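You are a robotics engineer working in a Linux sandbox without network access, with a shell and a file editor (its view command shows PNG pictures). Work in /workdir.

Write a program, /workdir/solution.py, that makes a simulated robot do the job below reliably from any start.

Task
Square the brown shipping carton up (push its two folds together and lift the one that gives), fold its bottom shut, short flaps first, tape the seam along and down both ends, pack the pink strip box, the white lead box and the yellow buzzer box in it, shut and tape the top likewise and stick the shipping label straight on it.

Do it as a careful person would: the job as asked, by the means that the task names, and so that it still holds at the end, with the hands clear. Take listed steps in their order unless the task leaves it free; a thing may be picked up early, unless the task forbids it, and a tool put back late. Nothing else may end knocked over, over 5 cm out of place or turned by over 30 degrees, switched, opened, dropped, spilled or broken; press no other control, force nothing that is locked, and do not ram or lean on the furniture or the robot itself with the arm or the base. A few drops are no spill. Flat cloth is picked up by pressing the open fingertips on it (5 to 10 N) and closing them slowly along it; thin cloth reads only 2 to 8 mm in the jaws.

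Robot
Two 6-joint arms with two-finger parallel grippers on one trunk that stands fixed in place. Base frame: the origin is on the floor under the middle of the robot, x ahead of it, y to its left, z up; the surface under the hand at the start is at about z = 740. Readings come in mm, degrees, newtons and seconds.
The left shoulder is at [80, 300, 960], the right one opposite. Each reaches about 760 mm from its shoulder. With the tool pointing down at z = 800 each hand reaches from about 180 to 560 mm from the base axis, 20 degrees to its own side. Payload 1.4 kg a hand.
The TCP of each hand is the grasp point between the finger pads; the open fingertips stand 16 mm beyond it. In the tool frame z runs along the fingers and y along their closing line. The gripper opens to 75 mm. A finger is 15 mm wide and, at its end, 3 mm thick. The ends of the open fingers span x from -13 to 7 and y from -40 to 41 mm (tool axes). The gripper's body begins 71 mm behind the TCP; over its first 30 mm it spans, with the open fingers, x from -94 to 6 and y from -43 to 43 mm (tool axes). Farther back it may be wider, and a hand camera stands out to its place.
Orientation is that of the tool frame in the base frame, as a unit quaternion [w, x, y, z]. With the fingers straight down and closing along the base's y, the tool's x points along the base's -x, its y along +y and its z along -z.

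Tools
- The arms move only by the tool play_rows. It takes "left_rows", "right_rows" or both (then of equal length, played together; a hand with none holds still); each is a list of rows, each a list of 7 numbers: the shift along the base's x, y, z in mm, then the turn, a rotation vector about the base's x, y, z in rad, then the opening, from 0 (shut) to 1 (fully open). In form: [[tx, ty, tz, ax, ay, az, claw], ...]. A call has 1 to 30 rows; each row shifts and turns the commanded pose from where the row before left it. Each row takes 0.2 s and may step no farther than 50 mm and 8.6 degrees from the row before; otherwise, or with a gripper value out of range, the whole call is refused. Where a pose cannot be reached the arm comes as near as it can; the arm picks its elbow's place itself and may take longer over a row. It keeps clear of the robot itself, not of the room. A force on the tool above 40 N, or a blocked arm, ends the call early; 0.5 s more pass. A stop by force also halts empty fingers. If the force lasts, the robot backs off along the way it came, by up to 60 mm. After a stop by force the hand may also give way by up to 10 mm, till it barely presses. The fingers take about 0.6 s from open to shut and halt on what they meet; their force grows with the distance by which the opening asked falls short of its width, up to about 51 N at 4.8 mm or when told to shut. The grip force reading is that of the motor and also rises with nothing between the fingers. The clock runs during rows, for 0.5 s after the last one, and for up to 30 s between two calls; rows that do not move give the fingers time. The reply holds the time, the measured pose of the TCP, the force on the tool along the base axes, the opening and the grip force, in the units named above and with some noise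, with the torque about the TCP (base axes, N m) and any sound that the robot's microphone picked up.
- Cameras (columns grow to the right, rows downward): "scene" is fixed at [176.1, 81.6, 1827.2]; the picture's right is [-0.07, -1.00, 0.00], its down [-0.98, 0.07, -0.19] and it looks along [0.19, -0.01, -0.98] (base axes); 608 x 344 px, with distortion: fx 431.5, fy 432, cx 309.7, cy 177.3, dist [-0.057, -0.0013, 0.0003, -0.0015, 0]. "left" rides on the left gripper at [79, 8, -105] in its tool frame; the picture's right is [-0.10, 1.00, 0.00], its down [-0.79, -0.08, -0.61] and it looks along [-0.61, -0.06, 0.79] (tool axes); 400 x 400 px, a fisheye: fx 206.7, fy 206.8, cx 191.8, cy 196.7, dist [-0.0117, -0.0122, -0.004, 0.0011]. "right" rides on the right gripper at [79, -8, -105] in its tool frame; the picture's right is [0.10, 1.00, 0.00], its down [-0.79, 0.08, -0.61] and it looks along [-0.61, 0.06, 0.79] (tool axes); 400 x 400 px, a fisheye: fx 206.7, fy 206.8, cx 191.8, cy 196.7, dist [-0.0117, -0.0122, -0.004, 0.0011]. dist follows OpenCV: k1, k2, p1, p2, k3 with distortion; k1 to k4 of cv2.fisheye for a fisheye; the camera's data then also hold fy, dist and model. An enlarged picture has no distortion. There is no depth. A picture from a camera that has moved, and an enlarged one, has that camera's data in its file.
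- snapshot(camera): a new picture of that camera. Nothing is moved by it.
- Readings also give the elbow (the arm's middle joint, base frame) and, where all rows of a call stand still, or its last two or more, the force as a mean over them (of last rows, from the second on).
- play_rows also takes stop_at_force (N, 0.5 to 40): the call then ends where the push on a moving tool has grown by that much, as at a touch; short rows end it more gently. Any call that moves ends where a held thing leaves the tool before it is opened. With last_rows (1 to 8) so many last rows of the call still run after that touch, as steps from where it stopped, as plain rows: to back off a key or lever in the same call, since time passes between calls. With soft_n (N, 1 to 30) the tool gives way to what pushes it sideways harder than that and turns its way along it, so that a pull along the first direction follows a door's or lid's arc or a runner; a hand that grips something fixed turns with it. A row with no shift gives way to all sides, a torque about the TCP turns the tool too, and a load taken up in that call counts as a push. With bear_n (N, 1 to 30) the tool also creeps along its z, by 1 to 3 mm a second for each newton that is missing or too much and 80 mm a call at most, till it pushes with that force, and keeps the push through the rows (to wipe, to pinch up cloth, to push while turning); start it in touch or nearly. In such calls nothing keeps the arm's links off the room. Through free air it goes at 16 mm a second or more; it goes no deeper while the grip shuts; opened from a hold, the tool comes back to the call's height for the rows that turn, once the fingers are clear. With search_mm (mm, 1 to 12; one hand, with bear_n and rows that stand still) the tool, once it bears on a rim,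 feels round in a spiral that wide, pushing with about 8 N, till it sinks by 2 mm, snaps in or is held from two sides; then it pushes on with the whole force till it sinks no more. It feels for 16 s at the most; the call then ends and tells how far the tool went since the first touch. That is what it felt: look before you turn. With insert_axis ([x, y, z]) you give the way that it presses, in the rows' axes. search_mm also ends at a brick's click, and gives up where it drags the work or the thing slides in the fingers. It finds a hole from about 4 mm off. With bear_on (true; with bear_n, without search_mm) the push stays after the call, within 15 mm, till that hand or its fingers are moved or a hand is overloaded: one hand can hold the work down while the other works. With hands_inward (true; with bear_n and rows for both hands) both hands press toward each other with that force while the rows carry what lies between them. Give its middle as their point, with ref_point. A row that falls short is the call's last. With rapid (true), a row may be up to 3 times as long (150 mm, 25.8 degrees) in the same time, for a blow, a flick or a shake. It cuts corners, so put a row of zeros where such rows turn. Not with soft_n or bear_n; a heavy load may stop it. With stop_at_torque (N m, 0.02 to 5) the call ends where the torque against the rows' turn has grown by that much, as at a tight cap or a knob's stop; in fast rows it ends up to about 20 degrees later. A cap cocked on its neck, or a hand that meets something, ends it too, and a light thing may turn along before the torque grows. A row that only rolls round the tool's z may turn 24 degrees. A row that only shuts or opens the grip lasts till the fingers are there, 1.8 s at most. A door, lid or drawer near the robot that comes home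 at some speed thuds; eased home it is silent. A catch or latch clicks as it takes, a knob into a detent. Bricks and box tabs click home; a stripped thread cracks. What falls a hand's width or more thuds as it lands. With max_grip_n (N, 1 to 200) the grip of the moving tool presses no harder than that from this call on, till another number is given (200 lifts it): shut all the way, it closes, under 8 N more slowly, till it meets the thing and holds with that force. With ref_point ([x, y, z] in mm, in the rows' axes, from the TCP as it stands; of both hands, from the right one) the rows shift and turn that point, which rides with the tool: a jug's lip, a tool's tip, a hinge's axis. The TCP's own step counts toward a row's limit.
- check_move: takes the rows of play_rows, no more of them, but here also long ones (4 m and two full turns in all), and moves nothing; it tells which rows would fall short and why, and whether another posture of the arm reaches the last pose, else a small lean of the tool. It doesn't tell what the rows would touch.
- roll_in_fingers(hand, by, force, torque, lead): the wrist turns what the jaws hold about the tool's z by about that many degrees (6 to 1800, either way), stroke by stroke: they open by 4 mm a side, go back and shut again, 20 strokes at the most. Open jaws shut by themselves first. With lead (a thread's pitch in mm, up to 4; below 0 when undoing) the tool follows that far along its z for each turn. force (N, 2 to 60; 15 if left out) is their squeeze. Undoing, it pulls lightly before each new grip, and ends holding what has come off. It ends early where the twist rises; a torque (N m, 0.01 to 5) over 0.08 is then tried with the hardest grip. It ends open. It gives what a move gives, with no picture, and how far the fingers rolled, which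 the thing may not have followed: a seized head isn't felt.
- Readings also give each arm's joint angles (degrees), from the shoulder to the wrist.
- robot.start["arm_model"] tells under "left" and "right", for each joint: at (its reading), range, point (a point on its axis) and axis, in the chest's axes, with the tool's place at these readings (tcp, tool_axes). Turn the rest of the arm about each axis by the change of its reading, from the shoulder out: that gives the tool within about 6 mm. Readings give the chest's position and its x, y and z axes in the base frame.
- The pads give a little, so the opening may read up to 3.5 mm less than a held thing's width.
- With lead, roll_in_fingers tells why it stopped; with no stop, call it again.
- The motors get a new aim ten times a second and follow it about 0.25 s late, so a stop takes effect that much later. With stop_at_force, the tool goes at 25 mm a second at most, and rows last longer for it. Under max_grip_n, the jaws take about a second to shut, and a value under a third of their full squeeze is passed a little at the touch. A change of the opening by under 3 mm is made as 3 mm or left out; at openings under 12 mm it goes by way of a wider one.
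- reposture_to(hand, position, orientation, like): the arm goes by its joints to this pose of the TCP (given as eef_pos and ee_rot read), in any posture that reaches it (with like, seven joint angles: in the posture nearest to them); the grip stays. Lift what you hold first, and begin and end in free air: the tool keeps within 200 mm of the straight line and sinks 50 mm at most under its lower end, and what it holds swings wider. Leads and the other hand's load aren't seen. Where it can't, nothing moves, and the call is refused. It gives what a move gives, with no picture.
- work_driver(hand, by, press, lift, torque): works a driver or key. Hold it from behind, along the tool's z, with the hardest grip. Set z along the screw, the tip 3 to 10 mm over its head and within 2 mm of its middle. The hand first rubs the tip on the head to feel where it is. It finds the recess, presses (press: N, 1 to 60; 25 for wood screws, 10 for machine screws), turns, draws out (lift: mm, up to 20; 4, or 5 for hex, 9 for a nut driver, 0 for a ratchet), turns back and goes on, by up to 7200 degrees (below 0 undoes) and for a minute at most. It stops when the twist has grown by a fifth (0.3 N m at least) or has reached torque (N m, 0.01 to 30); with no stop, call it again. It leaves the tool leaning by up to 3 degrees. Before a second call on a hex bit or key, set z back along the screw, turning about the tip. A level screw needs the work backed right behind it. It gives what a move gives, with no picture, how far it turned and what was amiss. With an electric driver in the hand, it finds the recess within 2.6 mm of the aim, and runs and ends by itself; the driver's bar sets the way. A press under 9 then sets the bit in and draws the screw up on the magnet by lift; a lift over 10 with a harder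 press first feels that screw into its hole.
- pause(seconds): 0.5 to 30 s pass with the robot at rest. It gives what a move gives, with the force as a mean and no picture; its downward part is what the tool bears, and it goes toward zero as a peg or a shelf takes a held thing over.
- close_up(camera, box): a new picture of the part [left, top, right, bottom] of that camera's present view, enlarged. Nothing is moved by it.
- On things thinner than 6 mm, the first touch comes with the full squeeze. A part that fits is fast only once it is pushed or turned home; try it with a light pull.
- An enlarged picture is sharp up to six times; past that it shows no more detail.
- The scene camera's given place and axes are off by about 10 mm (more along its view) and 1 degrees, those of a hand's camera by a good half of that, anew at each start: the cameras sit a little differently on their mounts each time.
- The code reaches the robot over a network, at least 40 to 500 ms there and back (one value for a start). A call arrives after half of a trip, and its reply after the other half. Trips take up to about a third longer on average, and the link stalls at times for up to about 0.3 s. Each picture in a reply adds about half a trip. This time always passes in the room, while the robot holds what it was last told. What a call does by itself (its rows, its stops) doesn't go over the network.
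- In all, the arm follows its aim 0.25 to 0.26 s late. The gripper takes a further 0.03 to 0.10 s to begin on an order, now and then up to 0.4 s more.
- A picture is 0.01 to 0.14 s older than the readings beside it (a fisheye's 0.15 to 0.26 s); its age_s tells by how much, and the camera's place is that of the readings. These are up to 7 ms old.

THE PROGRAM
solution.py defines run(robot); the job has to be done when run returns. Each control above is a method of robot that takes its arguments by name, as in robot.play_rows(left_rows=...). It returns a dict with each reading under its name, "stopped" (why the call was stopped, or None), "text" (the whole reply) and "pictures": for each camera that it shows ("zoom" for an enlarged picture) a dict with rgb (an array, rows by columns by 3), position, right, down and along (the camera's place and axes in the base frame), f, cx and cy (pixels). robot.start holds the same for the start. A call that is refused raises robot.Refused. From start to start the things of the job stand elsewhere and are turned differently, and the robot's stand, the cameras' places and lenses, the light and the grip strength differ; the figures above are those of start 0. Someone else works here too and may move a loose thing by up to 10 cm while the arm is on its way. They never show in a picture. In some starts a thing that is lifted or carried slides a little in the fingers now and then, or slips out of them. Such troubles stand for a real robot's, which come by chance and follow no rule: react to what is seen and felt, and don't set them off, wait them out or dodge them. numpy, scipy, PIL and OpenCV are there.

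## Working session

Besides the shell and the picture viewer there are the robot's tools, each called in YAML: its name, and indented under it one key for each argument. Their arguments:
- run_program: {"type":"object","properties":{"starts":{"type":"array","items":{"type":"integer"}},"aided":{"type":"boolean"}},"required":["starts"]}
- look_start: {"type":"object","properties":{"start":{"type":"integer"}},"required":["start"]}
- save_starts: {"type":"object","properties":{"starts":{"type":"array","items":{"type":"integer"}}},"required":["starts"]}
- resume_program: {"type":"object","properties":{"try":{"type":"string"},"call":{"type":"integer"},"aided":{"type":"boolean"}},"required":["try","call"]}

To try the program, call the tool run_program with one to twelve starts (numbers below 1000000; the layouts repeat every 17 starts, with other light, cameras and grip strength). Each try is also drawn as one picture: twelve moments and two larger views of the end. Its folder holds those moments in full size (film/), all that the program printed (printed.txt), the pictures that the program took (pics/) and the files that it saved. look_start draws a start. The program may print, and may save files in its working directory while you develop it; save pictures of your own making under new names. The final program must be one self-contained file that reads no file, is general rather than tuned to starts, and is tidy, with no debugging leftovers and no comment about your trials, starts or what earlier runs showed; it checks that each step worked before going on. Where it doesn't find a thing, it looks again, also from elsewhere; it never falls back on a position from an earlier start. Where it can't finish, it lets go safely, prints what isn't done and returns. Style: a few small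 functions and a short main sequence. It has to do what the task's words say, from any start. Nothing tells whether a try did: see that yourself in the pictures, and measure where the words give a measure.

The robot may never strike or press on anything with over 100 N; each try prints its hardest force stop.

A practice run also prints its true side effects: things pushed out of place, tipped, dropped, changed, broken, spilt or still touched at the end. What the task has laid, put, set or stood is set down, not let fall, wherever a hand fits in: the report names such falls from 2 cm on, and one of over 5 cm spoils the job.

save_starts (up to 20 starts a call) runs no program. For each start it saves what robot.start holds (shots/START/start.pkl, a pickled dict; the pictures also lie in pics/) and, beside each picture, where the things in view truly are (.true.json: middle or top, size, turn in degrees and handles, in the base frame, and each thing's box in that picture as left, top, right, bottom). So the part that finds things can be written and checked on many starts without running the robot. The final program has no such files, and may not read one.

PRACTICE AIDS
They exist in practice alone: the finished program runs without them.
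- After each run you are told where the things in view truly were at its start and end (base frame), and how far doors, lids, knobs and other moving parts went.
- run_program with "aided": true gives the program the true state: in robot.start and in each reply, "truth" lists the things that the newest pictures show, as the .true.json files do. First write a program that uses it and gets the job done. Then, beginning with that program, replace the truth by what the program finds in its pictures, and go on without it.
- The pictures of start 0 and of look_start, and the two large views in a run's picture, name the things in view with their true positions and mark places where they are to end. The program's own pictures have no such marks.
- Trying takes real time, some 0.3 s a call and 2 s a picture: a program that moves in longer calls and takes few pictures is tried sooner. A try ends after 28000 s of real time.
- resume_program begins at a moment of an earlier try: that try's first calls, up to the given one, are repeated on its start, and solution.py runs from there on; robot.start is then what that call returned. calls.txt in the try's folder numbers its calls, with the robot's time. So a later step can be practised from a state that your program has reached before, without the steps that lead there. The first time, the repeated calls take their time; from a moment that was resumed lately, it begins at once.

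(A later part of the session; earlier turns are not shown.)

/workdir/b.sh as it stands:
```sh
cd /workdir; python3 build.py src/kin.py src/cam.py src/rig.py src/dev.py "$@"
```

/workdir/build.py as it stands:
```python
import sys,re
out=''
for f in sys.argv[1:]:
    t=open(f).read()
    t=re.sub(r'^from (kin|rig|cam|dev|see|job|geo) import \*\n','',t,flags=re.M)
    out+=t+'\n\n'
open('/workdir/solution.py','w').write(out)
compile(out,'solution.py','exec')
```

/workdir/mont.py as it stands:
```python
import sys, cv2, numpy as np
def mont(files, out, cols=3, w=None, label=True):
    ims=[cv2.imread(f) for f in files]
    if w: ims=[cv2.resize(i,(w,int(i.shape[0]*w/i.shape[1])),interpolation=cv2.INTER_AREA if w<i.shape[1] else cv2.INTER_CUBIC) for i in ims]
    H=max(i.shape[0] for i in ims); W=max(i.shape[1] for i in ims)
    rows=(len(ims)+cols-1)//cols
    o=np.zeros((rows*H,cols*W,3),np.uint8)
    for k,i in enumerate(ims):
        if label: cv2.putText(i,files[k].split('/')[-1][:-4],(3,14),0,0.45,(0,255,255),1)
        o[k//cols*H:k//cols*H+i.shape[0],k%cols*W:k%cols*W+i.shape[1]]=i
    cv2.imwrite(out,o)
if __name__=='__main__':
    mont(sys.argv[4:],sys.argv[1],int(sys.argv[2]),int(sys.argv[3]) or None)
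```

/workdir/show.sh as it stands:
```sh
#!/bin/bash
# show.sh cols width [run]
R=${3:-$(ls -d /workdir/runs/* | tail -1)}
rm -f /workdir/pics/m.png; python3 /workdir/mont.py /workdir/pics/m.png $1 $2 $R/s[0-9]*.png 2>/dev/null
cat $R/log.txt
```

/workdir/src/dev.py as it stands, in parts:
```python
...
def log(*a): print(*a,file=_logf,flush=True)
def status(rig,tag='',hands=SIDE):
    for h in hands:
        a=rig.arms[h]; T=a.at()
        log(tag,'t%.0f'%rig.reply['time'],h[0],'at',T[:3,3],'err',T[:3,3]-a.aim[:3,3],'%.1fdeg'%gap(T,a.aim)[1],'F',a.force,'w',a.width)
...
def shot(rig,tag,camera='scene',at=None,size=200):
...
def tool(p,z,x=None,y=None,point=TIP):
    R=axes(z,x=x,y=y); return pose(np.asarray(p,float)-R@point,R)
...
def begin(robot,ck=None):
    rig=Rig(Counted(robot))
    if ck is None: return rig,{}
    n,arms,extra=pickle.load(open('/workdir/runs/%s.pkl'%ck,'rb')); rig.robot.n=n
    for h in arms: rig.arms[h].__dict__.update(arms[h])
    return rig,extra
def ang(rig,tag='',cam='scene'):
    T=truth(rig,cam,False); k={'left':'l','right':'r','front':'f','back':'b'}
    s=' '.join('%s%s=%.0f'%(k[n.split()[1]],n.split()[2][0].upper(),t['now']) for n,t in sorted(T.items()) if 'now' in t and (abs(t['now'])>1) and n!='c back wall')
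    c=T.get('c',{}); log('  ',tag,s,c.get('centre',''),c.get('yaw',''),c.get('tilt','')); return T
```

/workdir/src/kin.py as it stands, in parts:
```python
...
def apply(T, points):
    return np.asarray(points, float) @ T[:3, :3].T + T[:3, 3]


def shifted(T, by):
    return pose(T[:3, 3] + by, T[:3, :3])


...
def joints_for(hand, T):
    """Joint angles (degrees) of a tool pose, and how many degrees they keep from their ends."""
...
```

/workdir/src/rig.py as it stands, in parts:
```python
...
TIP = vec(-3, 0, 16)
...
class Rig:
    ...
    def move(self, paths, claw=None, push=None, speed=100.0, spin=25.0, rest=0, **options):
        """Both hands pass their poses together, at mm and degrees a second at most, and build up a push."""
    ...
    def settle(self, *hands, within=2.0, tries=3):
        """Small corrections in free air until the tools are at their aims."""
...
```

```bash
cd /workdir && cat src/rig.py src/dev.py
```

```text
from kin import *
from cam import *

JOINT_LAG = vec(0.3, 1.0, 0.9, 0.7, 0.9, 0.6)
JOINT_GIVE = vec(0.06, 0.085, 0.11, 0.5, 0.5, 0.5)
JOINT_SPRING = np.radians(vec(80, 80, 80, 10, 10, 10))
TIP = vec(-3, 0, 16)


def weight_torques(hand, q):
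    """Rough torque (N m) of the arm's own weight about each joint."""
    T, points, directions = chain(hand, q)
    masses = vec(1.3, 0.9, 0.45, 0.35, 0.55, 0.1)
    places = np.vstack([(points[1:4] + points[2:5]) / 2, apply(T, [(-44, 0, -150), (-44, 0, -90), (70, 0, -110)])])
    first = [0, 0, 1, 2, 3, 4]
    moments = np.array([masses[k:] @ (places[k:] - points[j]) for j, k in enumerate(first)])
    return 0.00981 * (moments[:, 0] * directions[:, 1] - moments[:, 1] * directions[:, 0])


class Arm:
    """One arm: its calibration, its aim, the push it keeps up and what was last commanded."""

    def __init__(self, hand, reply):
        self.hand = hand
        self.offset, self.mount = np.zeros(6), np.eye(4)
        self.claw = min(1.0, reply[hand + '_grip_width'] / 75)
        self.point, self.weight, self.weight_at = TIP, 0.0, np.zeros(3)
        self.read(reply)
        self.rest_here(reply)

    def rest_here(self, reply):
        """At the start and after a stop, the commanded pose is the measured one."""
        self.sent = read_pose(reply, self.hand)
        self.push, self.lead, self.trim = np.zeros(3), np.zeros(6), np.zeros(6)
        self.aim = self.at()

    def read(self, reply):
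        self.q = read_joints(reply, self.hand)
        self.width, self.force = reply[self.hand + '_grip_width'], np.array(reply[self.hand + '_wrist_force'])

    def error(self, q):
        return self.offset + JOINT_GIVE * weight_torques(self.hand, q)

    def strain(self):
        """Degrees by which the joints trail their command beyond friction."""
        trail = joints_for(self.hand, self.sent)[0] - self.q
        return trail - np.clip(trail, -JOINT_LAG, JOINT_LAG)

    def at(self):
        """Where the tool truly is."""
        return chain(self.hand, self.q + self.error(self.q) - JOINT_GIVE * JOINT_SPRING * self.strain())[0]

    def motor_joints(self, T):
        q = joints_for(self.hand, T)[0]
        return q - self.error(q)

    def margin(self, T):
        q, free = joints_for(self.hand, T)
        q = q - self.offset
        return min((q - JOINT_LOW).min(), (JOINT_HIGH - q).min()) + min(0.0, free + 2)

    def effort(self, q, push):
        """Extra joint angles that make the tool push with this force and bear its load."""
        T, points, directions = chain(self.hand, q)
        moments = np.cross(apply(T, self.point) - points, push) + np.cross(apply(T, self.weight_at) - points, self.weight * Z)
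        return (moments * directions).sum(1) / 1000 * (1 / JOINT_SPRING + JOINT_GIVE)

    def command(self, T, push):
        """The pose to command, led a little so that joint friction does not leave the tool behind."""
        q = self.motor_joints(T)
        self.lead = np.clip(self.lead + np.clip(4 * (q - self.motor_joints(self.aim)), -1.2, 1.2), -JOINT_LAG, JOINT_LAG)
        self.aim, self.push = T, push
        return self.pose_for(q + self.lead + self.trim + self.effort(q, push))

    def pose_for(self, q):
        return chain(self.hand, np.clip(q, JOINT_LOW + 0.7, JOINT_HIGH - 0.7))[0]

    def row(self, T):
        step = np.r_[T[:3, 3] - self.sent[:3, 3], rotvec(T[:3, :3] @ self.sent[:3, :3].T), self.claw]
        self.sent = T
        return step.tolist()


class Rig:
    def __init__(self, robot):
        self.robot, self.reply = robot, robot.start
        self.arms = {hand: Arm(hand, robot.start) for hand in SIDE}

    def send(self, commands, **options):
        """Play commanded poses, one a row; steps that are too long for a row are split."""
        fine = {h: [self.arms[h].sent] for h in commands}
        for goals in zip(*commands.values()):
            starts = [poses[-1] for poses in fine.values()]
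            parts = int(max(max(gap(a, b) / vec(48, 8.3)) for a, b in zip(starts, goals))) + 1
            for poses, a, b in zip(fine.values(), starts, goals):
                poses += [blend(a, b, (k + 1) / parts) for k in range(parts)]
        for i in range(1, len(poses), 30):
            rows = {h + '_rows': [self.arms[h].row(T) for T in fine[h][i:i + 30]] for h in fine}
            self.reply = self.robot.play_rows(**rows, **options)
            for arm in self.arms.values():
                arm.read(self.reply)
            if self.reply['stopped'] or 'out of reach' in self.reply['text']:
                log('STOP', self.reply['stopped'], [l for l in self.reply['text'].split('\n') if 'reach' in l or 'stop' in l])
                for h in fine:
                    self.arms[h].rest_here(self.reply)
                return False
        return True

    def move(self, paths, claw=None, push=None, speed=100.0, spin=25.0, rest=0, **options):
        """Both hands pass their poses together, at mm and degrees a second at most, and build up a push."""
        size = max(len(p) if isinstance(p, list) else 1 for p in paths.values())

        def spread(first, values):
            values = [first] + (values if isinstance(values, list) else [values])
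            return values + values[-1:] * (size + 1 - len(values))
        pushes = {h: spread(self.arms[h].push, (push or {}).get(h, self.arms[h].push)) for h in paths}
        paths = {h: spread(self.arms[h].aim, p) for h, p in paths.items()}
        seconds = [max(max(*(gap(paths[h][k], paths[h][k + 1]) / vec(speed, spin)),
                           np.linalg.norm(pushes[h][k + 1] - pushes[h][k]) / 20, 1e-4) for h in paths) for k in range(size)]
        clock = np.r_[0, np.cumsum(seconds)]
        marks = np.interp(np.linspace(0, clock[-1], int(np.ceil(clock[-1] / 0.2)) + 1)[1:], clock, np.arange(size + 1))
        marks = [(min(int(m), size - 1), m - min(int(m), size - 1)) for m in list(marks) + [size] * rest]
        commands = {}
        for h, p in paths.items():
            arm, f = self.arms[h], pushes[h]
            arm.claw = (claw or {}).get(h, arm.claw)
            poses = [blend(p[k], p[k + 1], s) for k, s in marks]
            worst = min(poses, key=arm.margin)
            if arm.margin(worst) < 0:
                log('UNREACHABLE', h, worst[:3, 3], joints_for(h, worst))
            commands[h] = [arm.command(T, f[k] + s * (f[k + 1] - f[k])) for T, (k, s) in zip(poses, marks)]
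        return self.send(commands, **options)

    def swing(self, goals, claw=None):
        """A move through free air, straight in the joints."""
        ends = {h: (joints_for(h, self.arms[h].aim)[0], joints_for(h, T)[0]) for h, T in goals.items()}
        paths = {h: [chain(h, a + (b - a) * s)[0] for s in np.linspace(0, 1, 9)[1:]] for h, (a, b) in ends.items()}
        return self.move(paths, claw, speed=170, spin=32)

    def settle(self, *hands, within=2.0, tries=3):
        """Small corrections in free air until the tools are at their aims."""
        for _ in range(tries):
            commands = {}
            for h in hands:
                arm = self.arms[h]
                if np.linalg.norm(apply(arm.at(), arm.point) - apply(arm.aim, arm.point)) > within:
                    goal = arm.motor_joints(arm.aim)
                    held = arm.trim + arm.effort(goal, arm.push)
                    miss, pull = goal - arm.q, joints_for(h, arm.sent)[0] - held - arm.q
                    way = np.sign(miss)
                    lead = way * np.clip(way * pull, 0.7 * JOINT_LAG, 3 * JOINT_LAG)
                    arm.lead = np.where(np.abs(miss) > 0.15, lead, pull - miss)
                    commands[h] = [arm.pose_for(goal + arm.lead + held)]
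            if not commands:
                break
            self.send(commands)

    def grip(self, claw, **options):
        for h, opening in claw.items():
            self.arms[h].claw = opening
        return self.send({h: [self.arms[h].sent] for h in claw}, **options)

    def look(self, camera, box=None):
        if box is None:
            view = View(self.robot.snapshot(camera=camera)['pictures'][camera])
        else:
            view = View(self.robot.close_up(camera=camera, box=[int(b) for b in box])['pictures']['zoom'])
        view.camera, view.given = camera, view.T
        if camera in self.arms:
            arm = self.arms[camera]
            view.q = arm.q
            view.T = arm.at() @ inv(chain(camera, arm.q)[0]) @ view.given @ arm.mount
        return view
import pickle, os, time
np.set_printoptions(precision=1,suppress=True,linewidth=200)
_logf=open('log.txt','w')
def log(*a): print(*a,file=_logf,flush=True)
def status(rig,tag='',hands=SIDE):
    for h in hands:
        a=rig.arms[h]; T=a.at()
        log(tag,'t%.0f'%rig.reply['time'],h[0],'at',T[:3,3],'err',T[:3,3]-a.aim[:3,3],'%.1fdeg'%gap(T,a.aim)[1],'F',a.force,'w',a.width)
SHOTS=[]
def shot(rig,tag,camera='scene',at=None,size=200):
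    box=None
    if at is not None:
        v=View(rig.robot.start['pictures'][camera]) if camera=='scene' and 'scene' in rig.robot.start.get('pictures',{}) else rig.look(camera)
        c=v.project(vec(*at)); r=size*v.f[0]/np.linalg.norm(vec(*at)-v.T[:3,3]); H,W=v.rgb.shape[:2]; a=W/H
        box=[max(0,c[0]-r*a),max(0,c[1]-r),min(W,c[0]+r*a),min(H,c[1]+r)]
    v=rig.look(camera,box); cv2.imwrite('s%02d_%s.png'%(len(SHOTS),tag),v.rgb[:,:,::-1]); v.tag=tag; SHOTS.append(v)
    pickle.dump([s.__dict__ for s in SHOTS],open('shots.pkl','wb'))
    return v
def cal0(rig):
    rig.arms['left'].offset=vec(-0.5,-0.8,-0.38,-3.0,-0.65,0.13); rig.arms['right'].offset=vec(-0.5,-0.7,-0.1,2.8,0.25,0.76)
    for a in rig.arms.values(): a.aim=a.at()
def truth(rig,cam='scene',say=True,r=None):
    r=r or rig.robot.snapshot(camera=cam); T={t['name'].replace('brown shipping carton','c').strip():t for t in r['truth']}
    if say: log('   T:',' '.join('%s=%.0f'%(''.join(w[0] for w in n.split()[1:]) if not n.startswith('c b') else 'K'+''.join(w[0] for w in n.split()[2:]),t['now']) for n,t in sorted(T.items()) if 'now' in t), {n:(t.get('centre',t.get('top')),t['yaw'],t.get('tilt')) for n,t in T.items() if n in ('c','c inside')})
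    return T
def tool(p,z,x=None,y=None,point=TIP):
    R=axes(z,x=x,y=y); return pose(np.asarray(p,float)-R@point,R)
def jac(h,q,point=(0,0,0)):
    T,P,ax=chain(h,q); return np.cross(ax,apply(T,point)-P)/1000, ax
def torques(rig,h):
    a=rig.arms[h]; Jv,Jw=jac(h,a.q); tau=Jv@a.force+Jw@np.array(rig.reply[h+'_torque'])
    log('     ',h[0],'dq',a.q-joints_for(h,a.sent)[0],'tau',np.array2string(tau,precision=2))
def brief(rig,cam='scene'):
    T=truth(rig,cam,False); c=T.get('c',{}); w=[T[n]['now'] for n in ('c left wall','c right wall') if n in T]
    log('     wall',w,c.get('centre'),c.get('yaw'),c.get('tilt'),'back',T.get('c back wall',{}).get('centre')); return T
def flat_frame(T):
    t=T['c inside']; R=turn(Z,t['yaw']); return pose(vec(*t['top'][:2],740)+44.5*R[:,1],R)
class Counted:
    """Counts calls, so that a stage can be resumed."""
    def __init__(s,robot,n=0): s.__dict__.update(_r=robot,n=n,start=robot.start,Refused=robot.Refused)
    def __getattr__(s,k):
        f=getattr(s._r,k)
        def g(**a):
            s.n+=1; return f(**a)
        return g
def save(rig,name,**extra):
    arms={h:a.__dict__ for h,a in rig.arms.items()}
    pickle.dump((rig.robot.n,arms,extra),open('ck_%s.pkl'%name,'wb')); log('CHECKPOINT',name,'call',rig.robot.n)
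def begin(robot,ck=None):
    rig=Rig(Counted(robot))
    if ck is None: return rig,{}
    n,arms,extra=pickle.load(open('/workdir/runs/%s.pkl'%ck,'rb')); rig.robot.n=n
    for h in arms: rig.arms[h].__dict__.update(arms[h])
    return rig,extra
def ang(rig,tag='',cam='scene'):
    T=truth(rig,cam,False); k={'left':'l','right':'r','front':'f','back':'b'}
    s=' '.join('%s%s=%.0f'%(k[n.split()[1]],n.split()[2][0].upper(),t['now']) for n,t in sorted(T.items()) if 'now' in t and (abs(t['now'])>1) and n!='c back wall')
    c=T.get('c',{}); log('  ',tag,s,c.get('centre',''),c.get('yaw',''),c.get('tilt','')); return T
```

```bash
cd /workdir && cat src/sq.py src/tip.py src/exp5.py; cat runs/026_start0/log.txt | tail -60
```

```text
def square0(rig):
    cal0(rig); L,R=rig.arms['left'],rig.arms['right']
    C=pose((392,86,740),turn(Z,-87)); u,v=C[:3,0],C[:3,1]
    P=lambda a,z:apply(C,(a,0,z))
    G=12
    l=lambda a,z,k=0.7:tool(P(a,z),-Z+k*u,x=-v); r=lambda a,z,k=0.58:tool(P(a,z),-Z-k*u,x=-v,point=TIP+(0,G/2+3,0))
    rig.move({'left':l(-122,60,0),'right':r(380,60)},claw={'left':0,'right':G/75})
    rig.move({'left':l(-122,3,0),'right':r(380,15)},speed=60); rig.settle('left','right')
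    rig.move({'left':l(-25,0,0)},speed=30); rig.move({'left':l(-35,3,0)},speed=30)
    C=flat_frame(truth(rig)); u,v=C[:3,0],C[:3,1]
    rig.move({'left':l(-120,4),'right':r(272,12)},speed=60); rig.settle('left','right')
    rig.move({'left':l(-118,0),'right':r(268,5)},speed=30)
    rig.move({'left':l(-113,0),'right':r(258,5)},speed=30); status(rig,'touch')
    rig.move({'left':l(-113,0),'right':r(258,7)},push={'left':18*u-3*Z,'right':-18*u},speed=30)
    for th,F in ((7,18),(12,16),(18,13),(25,10),(45,7),(70,5),(86,4)):
        a=np.radians(th); k=0.58+th/90*0.3
        rig.move({'left':l(-114,0),'right':r(110+150*np.cos(a),4+150*np.sin(a),k)},push={'left':F*u-3*Z,'right':-F*(u*np.cos(a*.4)+Z*np.sin(a*.3))},speed=40)
    ang(rig,'squared'); return C
def tip0(rig,C):
    L,R=rig.arms['left'],rig.arms['right']; u,v=C[:3,0],C[:3,1]
    P=lambda *a:apply(C,a)
    R.point=TIP+(0,9,0)
    rig.move({'right':R.aim,'left':L.aim},push={'right':-1*u-6*Z,'left':0*u})
    K=pose(P(0,0,79),np.column_stack([u,Z,-v]))
    G=58
    def hold(K,h,b=5,a=10,out=114,w=14,up=0,point=TIP):
        s=SIDE[h]; ku,kw,kh=K[:3,:3].T
        return tool(apply(K,(-s*out,w,up)),s*ku-kw*np.tan(np.radians(b))-kh*np.tan(np.radians(a)),y=-s*kw,point=point)
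    low,high=TIP+(0,G/2+1.5,0),TIP-(0,G/2+1.5,0)
    rig.move({'left':[shifted(L.aim,-15*u+10*Z),shifted(L.aim,-30*u+70*Z)]})
    rig.move({'left':hold(K,'left',35,10,135,50,point=low)},claw={'left':G/75}); L.point=high
    rig.move({'left':[hold(K,'left',35,10,119,45,point=low),hold(K,'left',35,10,119,27,point=low)]},push={'left':[0*u,-6*Z]},speed=40); ang(rig,'left on')
    rig.move({'right':shifted(R.aim,10*u+12*Z)},push={'right':0*u}); R.point=TIP
    rig.move({'right':[shifted(R.aim,30*u),hold(K,'right',out=150,w=20)]},claw={'right':G/75}); rig.settle('right')
    rig.move({'right':hold(K,'right',out=116,w=20)},speed=40); ang(rig,'right on'); status(rig)
    L.point=low
    rig.move({'left':[hold(K,'left',7,10,115,27,point=low),hold(K,'left',5,10,119,-15,point=low)]},push={'left':0*u},speed=50); ang(rig,'left slid'); status(rig); L.point=TIP
    both=lambda K,b=5,a=10,out=111:{h:hold(K,h,b,a,out) for h in SIDE}
    rig.move(both(K),push={h:10*SIDE[h]*u for h in SIDE}); ang(rig,'squeeze'); status(rig)
    shot(rig,'sq',at=P(0,0,80),size=220)
    K1=pose((K[0,3],0,K[2,3]+70),np.column_stack([-Y,Z,-X])); A=apply(K1,(0,14,0)); u=-Y
    path=[shifted(K,40*Z),K1]+[about(A,u,-a)@K1 for a in range(10,91,10)]
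    for i0,i1 in ((0,2),(2,5),(5,8),(8,11)):
        rig.move({h:[both(path[i],max(0,7-i*1.5),10+i)[h] for i in range(i0,i1)] for h in SIDE},push={h:10*SIDE[h]*u+.5*Z for h in SIDE}); ang(rig,'turned'); status(rig)
    K=path[-1].copy(); K[2,3]=740+122
    rig.move(both(K,0,20),speed=50); T=ang(rig,'down'); status(rig)
    K[2,3]=866
    rig.move(both(K,0,20,116),push={h:0*u for h in SIDE}); ang(rig,'eased'); status(rig)
    shot(rig,'down',at=P(0,0,150),size=220)
    return K
def shorts0(rig,K,top=115):
    u,w,c=K[:3,0],K[:3,1],K[:3,3]
    def hand(h,p,b):
        s=SIDE[h]; b=np.radians(b); return tool(p,s*u*np.cos(b)-Z*np.sin(b),y=-s*w)
    def fl(a,r=32):
        b=np.interp(a,[0,90,120],[25,55,72]); a=np.radians(a)
        return {h:hand(h,c+46.5*Z-SIDE[h]*(u*(110-r*np.sin(a)+6*np.cos(a))+10*w)+Z*(r*np.cos(a)+6*np.sin(a)),b) for h in SIDE}
    rig.move(fl(0),speed=60); ang(rig,'up'); status(rig)
    for a0,a1 in ((0,30),(30,60),(60,80),(80,100),(100,top)):
        rig.move({h:[fl(a)[h] for a in range(a0,a1+1,5)] for h in SIDE},speed=50); ang(rig,'fold %d'%a1); status(rig)
    shot(rig,'fold',at=c+50*Z,size=200)
    rig.move({h:shifted(rig.arms[h].aim,25*Z) for h in SIDE},speed=30); ang(rig,'off')
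    rig.move({h:shifted(rig.arms[h].aim,50*Z-70*SIDE[h]*u) for h in SIDE},speed=50); ang(rig,'off'); rig.robot.pause(seconds=10); ang(rig,'off')
    shot(rig,'off',at=c+50*Z,size=200)
def run(robot):
    rig,_=begin(robot); C=square0(rig); K=tip0(rig,C); save(rig,'stand',K=K); shorts0(rig,K)
   T: Kbf=0 Ktf=0 Kw=178 fbf=0 ftf=0 lbf=0 ltf=0 lw=2 {'c inside': ([355.0, 3.0, 818.0], -85.0, None)}
touch t20 l at [387.7 130.2 754.1] err [2.  1.9 1. ] 0.1deg F [-3.   0.3  2. ] w 0.0
touch t20 r at [ 425.4 -273.3  759.6] err [ 5.2 -7.1  5.2] 1.1deg F [ 2.9 -1.6  0.6] w 12.4
   squared lW=87   
   left on lW=85   
   right on lW=81 rW=81   
 t46 l at [384.1 119.5 879.7] err [-3.1 -1.1 -0.5] 0.2deg F [0.4 1.2 8.2] w 59.0
 t46 r at [ 403.4 -132.7  838.4] err [-1.6 -8.4 -1.9] 0.9deg F [ 0.9 -5.   1.6] w 57.8
   left slid lW=65   
 t49 l at [380.  142.8 845.2] err [-2.6  5.3  9.5] 2.5deg F [-2.7  3.6  6.7] w 58.0
 t49 r at [ 404.1 -128.6  837.5] err [-0.9 -4.3 -2.9] 0.9deg F [-0.5 -3.4  1.6] w 57.8
   squeeze lW=77 rW=77   
 t50 l at [380.1 137.9 848.2] err [-2.5  5.8 13.8] 3.2deg F [-4.6 15.1  8.5] w 58.0
 t50 r at [ 405.  -124.2  837. ] err [ 0.4 -4.9  2.6] 0.8deg F [  1.4 -11.1   3.2] w 58.0
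   turned lW=83 rW=83 [404.0, 16.0, 802.0] -85.0 2
 t52 l at [395.4 129.4 905.9] err [2.1 3.3 1.4] 0.8deg F [-0.5 10.1 -3.9] w 58.6
 t52 r at [ 387.7 -128.6  905.1] err [-5.7 -2.5  0.6] 1.8deg F [  2.4 -11.2  -2. ] w 57.8
   turned lW=82 rW=82 [352.0, 6.0, 810.0] -79.0 30
 t54 l at [386.5 125.  904.8] err [-7.1 -0.8 -1.9] 1.9deg F [-0.3  8.  -2.6] w 58.6
 t54 r at [ 396.  -127.3  908.8] err [ 2.4 -1.5  2.2] 0.8deg F [ 2.5 -8.4  0. ] w 58.0
   turned lW=79 rW=79 [318.0, 3.0, 845.0] -77.0 57
 t56 l at [389.5 123.1 912.2] err [-6.1 -2.3  2.6] 2.6deg F [-2.7  7.4 -3.5] w 58.8
 t56 r at [ 403.6 -126.9  915.2] err [ 8.1 -1.5  5.7] 2.5deg F [ 2.5 -7.8 -2.6] w 58.0
   turned fT=1 lW=50 rW=50 [344.0, -3.0, 866.0] -45.0 90
 t58 l at [394.1 109.2 918.7] err [ -5.2 -15.8   7.4] 4.1deg F [-3.4 -1.6  0.4] w 58.4
 t58 r at [ 394.1 -106.4  917.3] err [-5.2 18.6  6. ] 3.3deg F [-3.3  0.5  1.3] w 58.0
   down fT=1 lW=50 rW=50 [344.0, -3.0, 866.0] -45.0 90
 t60 l at [388.4 109.6 875.1] err [-10.9 -15.4   4.8] 3.5deg F [0.1 0.7 2.4] w 58.4
 t60 r at [ 388.6 -106.1  875.7] err [-10.8  18.9   5.5] 3.4deg F [-0.1  0.2  2.1] w 58.0
   eased fT=1 lW=50 rW=50 [344.0, -3.0, 866.0] -45.0 90
 t61 l at [400.6 130.4 873. ] err [ 1.3  0.4 -1.3] 0.1deg F [-0.2 -1.  -2.1] w 58.4
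 t61 r at [ 401.7 -129.1  877.3] err [2.4 0.9 3. ] 0.7deg F [-1.9  2.  -0.5] w 58.0
CHECKPOINT stand call 52
   up fT=1 lW=50 rW=50 [344.0, -3.0, 866.0] -45.0 90
 t64 l at [373.3 130.1 951.4] err [-2.   0.9 -2.6] 1.1deg F [-0.5  0.  -1.1] w 58.4
 t64 r at [ 396.9 -128.6  955.8] err [1.5 0.6 1.8] 0.6deg F [ 0.3  0.8 -2. ] w 58.0
   fold 30 fT=1 lW=50 rW=50 [344.0, -3.0, 866.0] -45.0 90
 t65 l at [377.4 111.7 958.4] err [2.  1.1 3.6] 1.0deg F [ 0.2  0.7 -3.2] w 58.4
 t65 r at [ 396.1 -109.   958.4] err [0.8 1.5 3.6] 1.4deg F [ 0.8 -0.5 -2.4] w 58.0
   fold 60 lW=45 rW=45 [344.0, 0.0, 866.0] -43.0 90
 t66 l at [375.5  94.6 948.5] err [0.2 0.1 1.4] 0.8deg F [-0.7  0.  -2.7] w 58.4
 t66 r at [394.2 -93.9 947. ] err [-1.2  0.6 -0.1] 1.0deg F [ 0.1  0.2 -2.4] w 58.0
   fold 80 lW=40 rW=40 [347.0, 2.0, 866.0] -39.0 90
 t67 l at [375.9  87.  939.3] err [ 0.6 -0.1  1. ] 0.5deg F [-0.2  0.5 -1.6] w 58.4
 t67 r at [396.8 -85.1 940.5] err [1.4 2.  2.1] 0.8deg F [-0.6 -1.  -1.3] w 58.0
   fold 100 lW=37 rW=37 [346.0, 1.0, 866.0] -36.0 90
 t68 l at [377.7  81.2 929.7] err [ 2.3 -1.4  1.4] 0.9deg F [-3.5  1.4 -1.3] w 58.4
 t68 r at [395.  -80.1 931.1] err [-0.3  2.6  2.8] 1.0deg F [-3.8 -1.1 -0.6] w 58.0
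   fold 115 lW=37 rW=37 [347.0, 1.0, 866.0] -36.0 90
 t70 l at [376.6  79.3 923.8] err [ 1.3 -2.   3.4] 1.3deg F [-3.4  1.4 -0.2] w 58.4
 t70 r at [395.4 -76.6 925.8] err [0.  4.8 5.3] 2.0deg F [-4.4 -2.   1.2] w 57.8
   off lW=37 rW=37 [347.0, 1.0, 866.0] -36.0 90
   off lW=37 rW=37 [347.0, 1.0, 866.0] -36.0 90
   off lW=37 rW=37 [347.0, 1.0, 866.0] -36.0 90
```

View /workdir/start0/pics/000_scene.png

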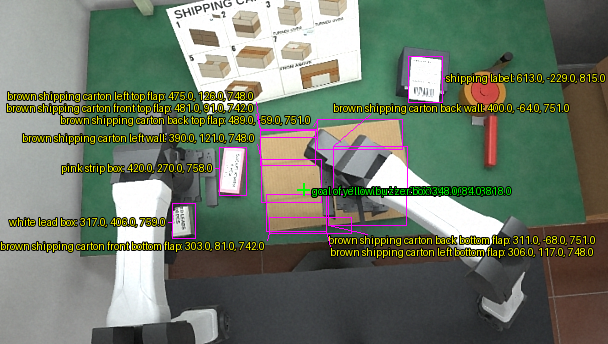

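```bash
cd /workdir && ls pics | head -80; python3 -c "
import json
d=json.load(open('start0/pics/000_scene.true.json')) if __import__('os').path.exists('start0/pics/000_scene.true.json') else json.load(open('shots/0/pics/000_scene.true.json'))
for t in (d if isinstance(d,list) else d.get('things',d)): print(t)
"; cat lib.py
```

```text
all_a.png
all_b.png
m.png
{'name': 'pink strip box', 'centre': [420.0, 270.0, 758.0], 'size': [115.0, 52.0, 36.0], 'yaw': 171.0, 'tilt': 0, 'foot_top_z': [740.0, 776.0], 'box': [219, 147, 246, 195]}
{'name': 'brown shipping carton inside', 'top': [348.0, 84.0, 818.0], 'size': [208.0, 138.0], 'yaw': -87.0}
{'name': 'white lead box', 'centre': [317.0, 406.0, 759.0], 'size': [105.0, 55.0, 38.0], 'yaw': -175.0, 'tilt': 0, 'foot_top_z': [740.0, 778.0], 'box': [172, 203, 195, 238]}
{'name': 'yellow buzzer box', 'centre': [477.0, 471.0, 757.0], 'size': [80.0, 54.0, 34.0], 'yaw': 65.0, 'tilt': 0, 'foot_top_z': [740.0, 774.0]}
{'name': 'shipping label', 'centre': [613.0, -229.0, 815.0], 'size': [76.0, 114.0, 0.0], 'yaw': -101.0, 'tilt': 0, 'foot_top_z': [814.0, 816.0], 'box': [408, 56, 442, 102]}
{'name': 'brown shipping carton back bottom flap', 'centre': [311.0, -68.0, 751.0], 'handles': [[284.0, -106.0, 751.0]], 'moves': 'turns', 'axis': [0.05, -1.0, 0.0], 'pivot': [350.0, -66.0, 751.0], 'now': 0.0, 'shut_open': [90.0, 0.0], 'box': [328, 194, 406, 225]}
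{'name': 'brown shipping carton front bottom flap', 'centre': [303.0, 81.0, 742.0], 'handles': [[272.0, 115.0, 742.0]], 'moves': 'turns', 'axis': [-0.05, 1.0, 0.0], 'pivot': [342.0, 83.0, 742.0], 'now': 0.0, 'shut_open': [90.0, 0.0], 'box': [269, 217, 351, 233]}
{'name': 'brown shipping carton left bottom flap', 'centre': [306.0, 117.0, 748.0], 'handles': [[277.0, 91.0, 749.0]], 'moves': 'turns', 'axis': [0.05, -1.0, 0.03], 'pivot': [344.0, 119.0, 748.0], 'now': 0.0, 'shut_open': [90.0, 0.0], 'box': [266, 194, 326, 231]}
{'name': 'brown shipping carton back wall', 'centre': [400.0, -64.0, 751.0], 'moves': 'turns', 'axis': [-1.0, -0.05, 0.0], 'pivot': [406.0, -174.0, 749.0], 'now': 178.0, 'shut_open': [90.0, 0.0], 'box': [333, 146, 407, 194]}
{'name': 'brown shipping carton left wall', 'centre': [390.0, 121.0, 748.0], 'moves': 'turns', 'axis': [-1.0, -0.05, 0.0], 'pivot': [394.0, 46.0, 749.0], 'now': 2.0, 'shut_open': [90.0, 0.0], 'box': [261, 159, 321, 202]}
{'name': 'brown shipping carton back top flap', 'centre': [489.0, -59.0, 751.0], 'handles': [[519.0, -57.0, 751.0]], 'moves': 'turns', 'axis': [-0.05, 1.0, 0.0], 'pivot': [451.0, -61.0, 751.0], 'now': 0.0, 'shut_open': [90.0, 0.0], 'box': [317, 119, 402, 149]}
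{'name': 'brown shipping carton front top flap', 'centre': [481.0, 91.0, 742.0], 'handles': [[511.0, 92.0, 742.0]], 'moves': 'turns', 'axis': [0.05, -1.0, 0.0], 'pivot': [443.0, 89.0, 742.0], 'now': 0.0, 'shut_open': [90.0, 0.0], 'box': [260, 129, 317, 137]}
{'name': 'brown shipping carton left top flap', 'centre': [475.0, 126.0, 748.0], 'handles': [[505.0, 127.0, 748.0]], 'moves': 'turns', 'axis': [-0.05, 1.0, -0.03], 'pivot': [437.0, 124.0, 748.0], 'now': 0.0, 'shut_open': [90.0, 0.0], 'box': [260, 130, 315, 165]}
import sys,pickle,glob,json,os; sys.path.insert(0,'/workdir/src')
from kin import *
from cam import *
np.set_printoptions(precision=2,suppress=True,linewidth=200)
def lastrun(): return sorted(glob.glob('/workdir/runs/*'))[-1]
def draw(v,segs,T=None,scale=1,col=(255,0,255),im=None):
    if im is None: im=cv2.resize(v.rgb[:,:,::-1],None,fx=scale,fy=scale,interpolation=cv2.INTER_CUBIC)
    for a,b in segs:
        px=v.project(np.linspace(a,b,12),T)
        for p,q in zip(px[:-1],px[1:]):
            if np.isfinite(p+q).all() and np.abs(p).max()<5000: cv2.line(im,tuple(((p+.5)*scale*16-8).astype(int)),tuple(((q+.5)*scale*16-8).astype(int)),col,1,cv2.LINE_AA,4)
    return im
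def grid(ims,cols,out='/workdir/pics/m.png'):
    H=max(i.shape[0] for i in ims); W=max(i.shape[1] for i in ims); rows=(len(ims)+cols-1)//cols
    o=np.zeros((rows*H,cols*W,3),np.uint8)
    for k,i in enumerate(ims): o[k//cols*H:k//cols*H+i.shape[0],k%cols*W:k%cols*W+i.shape[1]]=i
    cv2.imwrite(out,o)
def loop(pts): return [(np.array(pts[i],float),np.array(pts[(i+1)%len(pts)],float)) for i in range(len(pts))]
def place(T,segs): return [(apply(T,a),apply(T,b)) for a,b in segs]
def boxsegs(size):
    l,w,h=np.array(size)/2; top=[(l,w,h),(-l,w,h),(-l,-w,h),(l,-w,h)]; bot=[(x,y,-h) for x,y,_ in top]
    return loop(top)+loop(bot)+[(vec(*a),vec(*b)) for a,b in zip(top,bot)]
def shots(run=None):
    out=[]
    for d in pickle.load(open((run or lastrun())+'/shots.pkl','rb')):
        v=View.__new__(View); v.__dict__.update(d); out.append(v)
    return out
def rectify(v,F,x0,x1,y0,y1,s=3,gridmm=20):
    xs=np.arange(x0,x1,1/s); ys=np.arange(y1,y0,-1/s); g=np.stack(np.meshgrid(xs,ys),-1); P=apply(F,np.dstack([g,0*g[...,0]]))
    px=np.nan_to_num(v.project(P),nan=-9).astype(np.float32); im=cv2.remap(v.rgb[:,:,::-1],px[...,0],px[...,1],cv2.INTER_CUBIC)
    for x in range(int(np.ceil(x0/gridmm))*gridmm,int(x1),gridmm):
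        cv2.putText(im,str(x),(int((x-x0)*s),10),0,.33,(0,255,255),1)
        for y in range(int(np.ceil(y0/gridmm))*gridmm,int(y1),gridmm):
            cv2.circle(im,(int((x-x0)*s),int((y1-y)*s)),1,(255,255,0),-1); cv2.putText(im,str(y),(0,int((y1-y)*s)),0,.33,(0,255,255),1)
    return im
```

```bash
cd /workdir && python3 -c "
import pickle,numpy as np
np.set_printoptions(precision=2,suppress=True)
n,arms,extra=pickle.load(open('runs/018_start0/ck_sq.pkl','rb')); print(n,extra); print({h:(a['aim'],a['push']) for h,a in arms.items()})
"
cat > src/e8.py <<'EOF'
def run(robot):
    rig,ex=begin(robot,'018_start0/ck_sq'); C=ex['C']
    L,R=rig.arms['left'],rig.arms['right']; u,v=C[:3,0],C[:3,1]
    P=lambda *a:apply(C,a)
    R.point=TIP+(0,9,0)
    rig.move({'right':R.aim,'left':L.aim},push={'right':-1*u-6*Z,'left':0*u})
    rig.move({'left':[shifted(L.aim,-15*u+10*Z),shifted(L.aim,-30*u+70*Z)]}); T=ang(rig,'free')
    for n in T: log(n,T[n].get('pivot'),T[n].get('centre'))
    def fl(a,r=35,z=75):
        b=np.radians(np.interp(a,[0,90,130],[0,25,50])); a=np.radians(a)
        p=P(-110+r*np.sin(a)-6*np.cos(a),-46.5-r*np.cos(a)-6*np.sin(a),z)
        return tool(p,u*np.cos(b)+v*np.sin(b)-0.35*Z,y=v)
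    for a in (0,45,90,130): log(a,joints_for('left',fl(a)))
    rig.move({'left':shifted(fl(0),-30*u)}); rig.settle('left')
    for a0,a1 in ((0,30),(30,60),(60,80),(80,100),(100,120)):
        rig.move({'left':[fl(a) for a in range(a0,a1+1,5)]},speed=50); ang(rig,'fold %d'%a1); status(rig)
    shot(rig,'fold',at=P(0,0,80),size=200); shot(rig,'fold','left')
    rig.move({'right':shifted(R.aim,10*u+20*Z)},push={'right':0*u}); ang(rig,'right off')
    rig.move({'left':shifted(L.aim,-30*v)},speed=30); ang(rig,'left off')
    rig.move({'left':shifted(L.aim,-30*v-60*u)},speed=50); ang(rig,'left off'); rig.robot.pause(seconds=20); ang(rig,'later')
    shot(rig,'off',at=P(0,0,80),size=200); shot(rig,'off','left')
EOF
./b.sh src/e8.py
```

```text
21 {'C': array([[  0.09,   1.  ,   0.  , 398.33],
       [ -1.  ,   0.09,   0.  ,   5.88],
       [  0.  ,   0.  ,   1.  , 740.  ],
       [  0.  ,   0.  ,   0.  ,   1.  ]])}
{'left': (array([[ -1.  ,  -0.07,   0.05, 384.61],
       [ -0.09,   0.82,  -0.57, 128.32],
       [ -0.  ,  -0.57,  -0.82, 753.11],
       [  0.  ,   0.  ,   0.  ,   1.  ]]), array([ 0.35, -3.98, -3.  ])), 'right': (array([[  -1.  ,   -0.07,   -0.06,  407.35],
       [  -0.09,    0.75,    0.65, -131.6 ],
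       [   0.  ,    0.65,   -0.76,  899.83],
       [   0.  ,    0.  ,    0.  ,    1.  ]]), array([-0.29,  3.29, -1.74]))}
```

resume_program:
  try: "018_start0"
  call: 20
  aided: true

```text
start 0: the program ran to its end; ended at 73 s after 29 calls; force stops 1, the hardest at 40 N; side effects: none; picture: runs/027_start0/film.png
truly, at the start (base frame, mm): pink strip box middle [420.0, 270.0, 758.0], turned 171.0 degrees; brown shipping carton inside top [348.0, 84.0, 818.0], turned -87.0 degrees; white lead box middle [317.0, 406.0, 759.0], turned -175.0 degrees; yellow buzzer box middle [477.0, 471.0, 757.0], turned 65.0 degrees; shipping label middle [613.0, -229.0, 815.0], turned -101.0 degrees; brown shipping carton back bottom flap middle [311.0, -68.0, 751.0], turned to 0.0 degrees (shut 90.0, open 0.0); brown shipping carton front bottom flap middle [303.0, 81.0, 742.0], turned to 0.0 degrees (shut 90.0, open 0.0); brown shipping carton left bottom flap middle [306.0, 117.0, 748.0], turned to 0.0 degrees (shut 90.0, open 0.0); brown shipping carton back wall middle [400.0, -64.0, 751.0], turned to 178.0 degrees (shut 90.0, open 0.0); brown shipping carton left wall middle [390.0, 121.0, 748.0], turned to 2.0 degrees (shut 90.0, open 0.0); brown shipping carton back top flap middle [489.0, -59.0, 751.0], turned to 0.0 degrees (shut 90.0, open 0.0); brown shipping carton front top flap middle [481.0, 91.0, 742.0], turned to 0.0 degrees (shut 90.0, open 0.0); brown shipping carton left top flap middle [475.0, 126.0, 748.0], turned to 0.0 degrees (shut 90.0, open 0.0)
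truly, at the end (base frame, mm): brown shipping carton middle [369.0, 26.0, 742.0], turned -73.0 degrees; pink strip box middle [420.0, 270.0, 758.0], turned 171.0 degrees; brown shipping carton inside top [327.0, 13.0, 818.0], turned -73.0 degrees; white lead box middle [317.0, 406.0, 759.0], turned -175.0 degrees; yellow buzzer box middle [477.0, 471.0, 757.0], turned 65.0 degrees; shipping label middle [613.0, -229.0, 815.0], turned -101.0 degrees; brown shipping carton left bottom flap middle [273.0, 50.0, 790.0], turned to 1.5 degrees (shut 90.0, open 0.0); brown shipping carton back wall middle [405.0, -87.0, 837.0], turned to 142.7 degrees (shut 90.0, open 0.0); brown shipping carton left wall middle [354.0, 76.0, 791.0], turned to 37.3 degrees (shut 90.0, open 0.0); brown shipping carton right wall middle [420.0, -137.0, 788.0], turned to 37.3 degrees (shut 90.0, open 0.0); brown shipping carton back bottom flap middle [320.0, -114.0, 836.0], turned to 0.0 degrees (shut 90.0, open 0.0); brown shipping carton back top flap middle [490.0, -61.0, 836.0], turned to 0.0 degrees (shut 90.0, open 0.0); brown shipping carton front bottom flap middle [284.0, 0.0, 742.0], turned to 0.1 degrees (shut 90.0, open 0.0); brown shipping carton right bottom flap middle [339.0, -162.0, 788.0], turned to -0.0 degrees (shut 90.0, open 0.0); brown shipping carton right top flap middle [501.0, -111.0, 788.0], turned to -0.0 degrees (shut 90.0, open 0.0); brown shipping carton left top flap middle [435.0, 101.0, 791.0], turned to 0.0 degrees (shut 90.0, open 0.0)
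truly, parts that move: brown shipping carton back bottom flap turns from 90 (shut) to 0 (open) degrees: 0 at the start, 0 to 0 on the way, 0 at the end; brown shipping carton front bottom flap turns from 90 (shut) to 0 (open) degrees: 0 at the start, 0 to 0.1 on the way, 0.1 at the end; brown shipping carton left bottom flap turns from 90 (shut) to 0 (open) degrees: 0 at the start, 0 to 14.4 on the way, 1.5 at the end; brown shipping carton back wall turns from 90 (shut) to 0 (open) degrees: 178 at the start, 93.4 to 178 on the way, 142.7 at the end; brown shipping carton left wall turns from 90 (shut) to 0 (open) degrees: 2 at the start, 2 to 86.6 on the way, 37.3 at the end; brown shipping carton back top flap turns from 90 (shut) to 0 (open) degrees: 0 at the start, 0 to 0 on the way, 0 at the end; brown shipping carton front top flap turns from 90 (shut) to 0 (open) degrees: 0 at the start, 0 to 0 on the way, 0 at the end; brown shipping carton left top flap turns from 90 (shut) to 0 (open) degrees: 0 at the start, 0 to 0 on the way, 0 at the end
```

```bash
cd /workdir && ./show.sh 2 600
```

```text
   free lW=86 rW=86 [390.0, 10.0, 742.0] -83.0 0
c None [390.0, 10.0, 742.0]
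pink strip box None [420.0, 270.0, 758.0]
white lead box None [317.0, 406.0, 759.0]
yellow buzzer box None [477.0, 471.0, 757.0]
shipping label None [613.0, -229.0, 815.0]
c left wall [378.0, 109.0, 893.0] [377.0, 116.0, 819.0]
c right wall [403.0, -99.0, 743.0] [404.0, -106.0, 818.0]
c left top flap [423.0, 122.0, 819.0] [461.0, 127.0, 819.0]
c left bottom flap [331.0, 111.0, 819.0] [293.0, 106.0, 819.0]
c right top flap [451.0, -100.0, 818.0] [489.0, -95.0, 818.0]
c right bottom flap [358.0, -111.0, 818.0] [320.0, -116.0, 818.0]
c back wall [405.0, -109.0, 893.0] [391.0, 0.0, 895.0]
c back top flap [441.0, 6.0, 895.0] [479.0, 11.0, 895.0]
c back bottom flap [341.0, -6.0, 895.0] [303.0, -10.0, 895.0]
c front bottom flap [340.0, 4.0, 742.0] [302.0, 0.0, 742.0]
label feeder None [638.0, -234.0, 777.0]
0 (array([ -6.8,  18. , 153.4, -21.7, -67.5,  57.7]), np.float64(20.487689050313378))
45 (array([-16.6,  22.7, 164.5, -65.2, -51.4,  30.2]), np.float64(10.549348600570312))
90 (array([-24.7,  27.2, 165.3, -79.3, -33. ,  21.9]), np.float64(8.73738352330497))
130 (array([-40.2,  30.3, 165.4, -86.4,   4.9,  19.8]), np.float64(1.6042835883017261))
   fold 30 lB=3 lW=86 rW=86 [390.0, 10.0, 742.0] -83.0 0
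 t41 l at [290.9 117.8 805.4] err [-15.9   5.8 -12. ] 3.8deg F [0.8 3.1 2.2] w 0.0
 t41 r at [ 404.4 -125.9  900.5] err [-3.   5.7  0.7] 1.4deg F [ 4.2 -1.9  5.9] w 12.4
   fold 60 lB=14 lW=85 rW=85 [390.0, 10.0, 742.0] -83.0 0
 t42 l at [301.7 109.8 798.9] err [-14.9  12.5 -18.6] 6.1deg F [-0.9  6.7  3.8] w 0.0
 t42 r at [ 404.4 -129.1  899.8] err [-3.   2.5 -0. ] 0.9deg F [ 3.  -3.4  6.6] w 12.4
   fold 80 lB=14 lW=84 rW=84 [389.0, 10.0, 742.0] -82.0 0
 t43 l at [307.  111.5 789.9] err [-19.4  20.  -27.5] 8.4deg F [-2.5  7.7  4.3] w 0.0
 t43 r at [ 405.2 -130.6  900. ] err [-2.1  1.   0.2] 0.9deg F [ 1.4 -4.5  6.6] w 12.4
   fold 100 lB=5 lW=84 rW=84 [389.0, 9.0, 742.0] -82.0 0
 t44 l at [319.  116.6 784.5] err [-17.7  27.2 -33. ] 9.5deg F [0.3 8.1 4.2] w 0.0
 t44 r at [ 405.6 -131.5  899.8] err [-1.7  0.1  0. ] 0.8deg F [ 1.  -3.3  6.3] w 12.4
   fold 120 lB=4 lW=84 rW=84 [390.0, 8.0, 742.0] -82.0 0
 t46 l at [325.7 116.  789.3] err [-20.5  25.4 -28.2] 8.3deg F [-6.5  8.5  6.8] w 0.0
 t46 r at [ 406.3 -133.   899.6] err [-1.1 -1.4 -0.2] 0.9deg F [ 0.6 -5.1  7.3] w 12.4
   right off lB=2 lW=79 rW=79 [400.0, -3.0, 750.0] -84.0 4
UNREACHABLE left [316.2  87.9 817.6] (array([-42.4,  31.1, 171.1, -92.8,   1.1,  17.2]), np.float64(-4.835747177033937))
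   left off lB=2 lW=70 rW=70 [374.0, 11.0, 752.0] -75.0 5
UNREACHABLE left [281.1 145.1 817.6] (array([ -33.9,   52.8,  184.5, -127.9,   -6.9,   20. ]), np.float64(-39.89477147132462))
STOP stopped in row 6 (left hand): the force on the tool passed its limit at 40 N (the readings are from after the stop); the commanded pose is now the measured one ["left hand out of reach, approached as far as the arm can: row 5 (row 5: the arm would meet the robot's body; short by 4.0 mm and 1.0 degrees)", 'stops so far: 2, the hardest at 40 N', 'stopped in row 6 (left hand): the force on the tool passed its limit at 40 N (the readings are from after the stop); the commanded pose is now the measured one']
   left off lB=2 lW=37 rW=37 [369.0, 26.0, 742.0] -73.0 0
   later lB=2 lW=37 rW=37 [369.0, 26.0, 742.0] -73.0 0
```

View /workdir/pics/m.png

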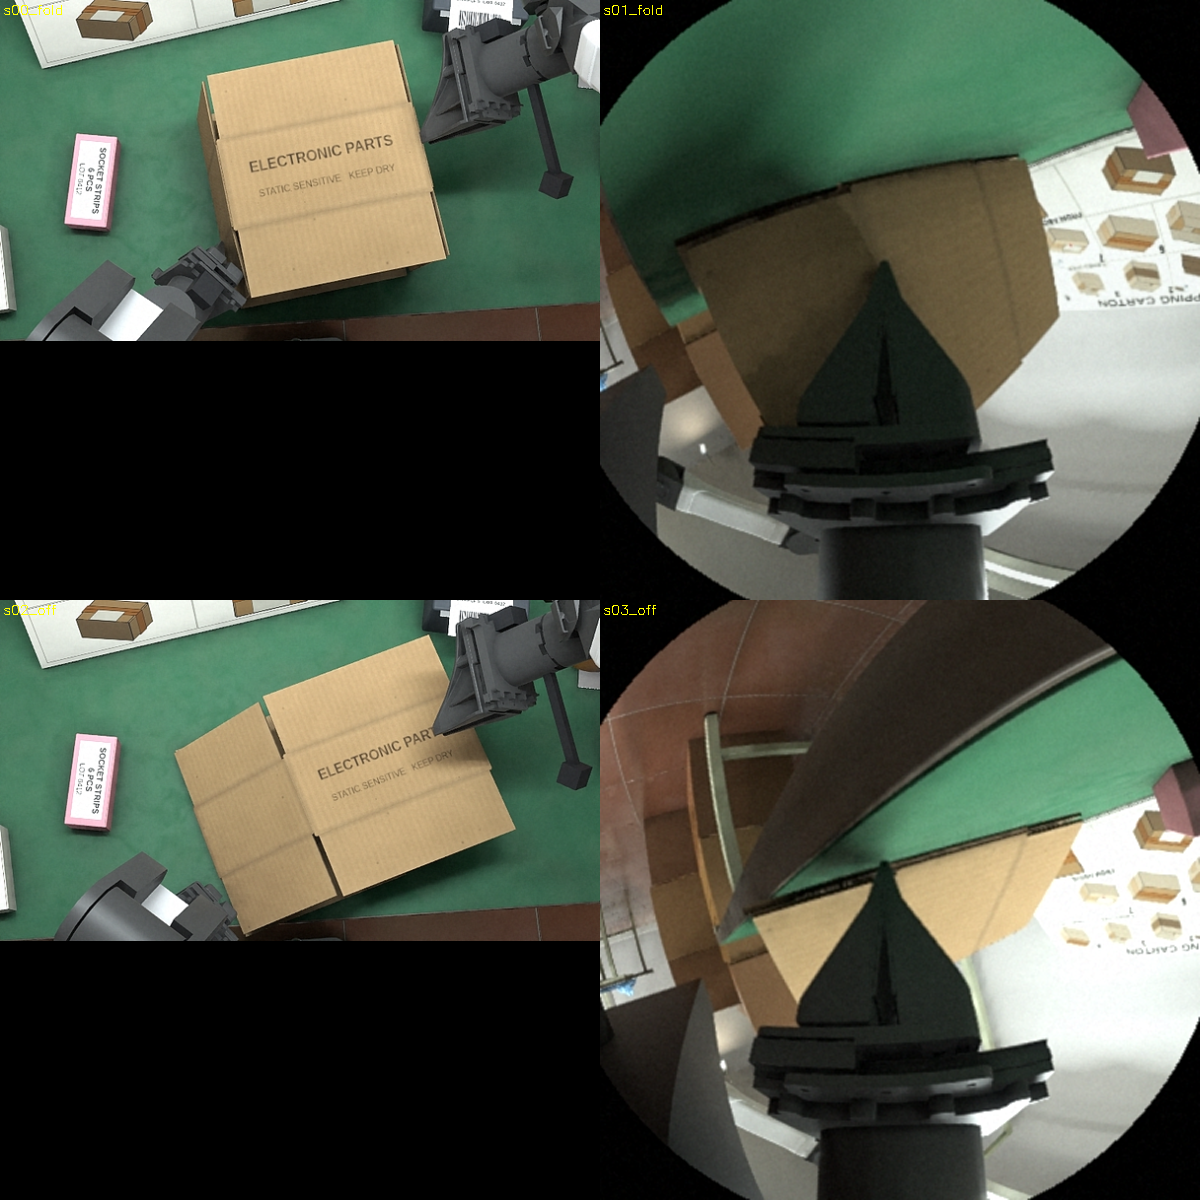

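```bash
cd /workdir && sed -i 's/-0.35\*Z,y=v)/-0.35*Z,y=-v)/; s/shifted(L.aim,-30\*v)},speed=30/shifted(L.aim,-20*v-20*u)},speed=30/; s/shifted(L.aim,-30\*v-60\*u)/shifted(L.aim,-60*u+20*Z)/; s/^    L,R=rig.arms\[.left.\],rig.arms\[.right.\]; u,v=C/    C=pose((390,10,740),turn(Z,-83)); L,R=rig.arms["left"],rig.arms["right"]; u,v=C/' src/e8.py && ./b.sh src/e8.py
```

```text
(no output)
```

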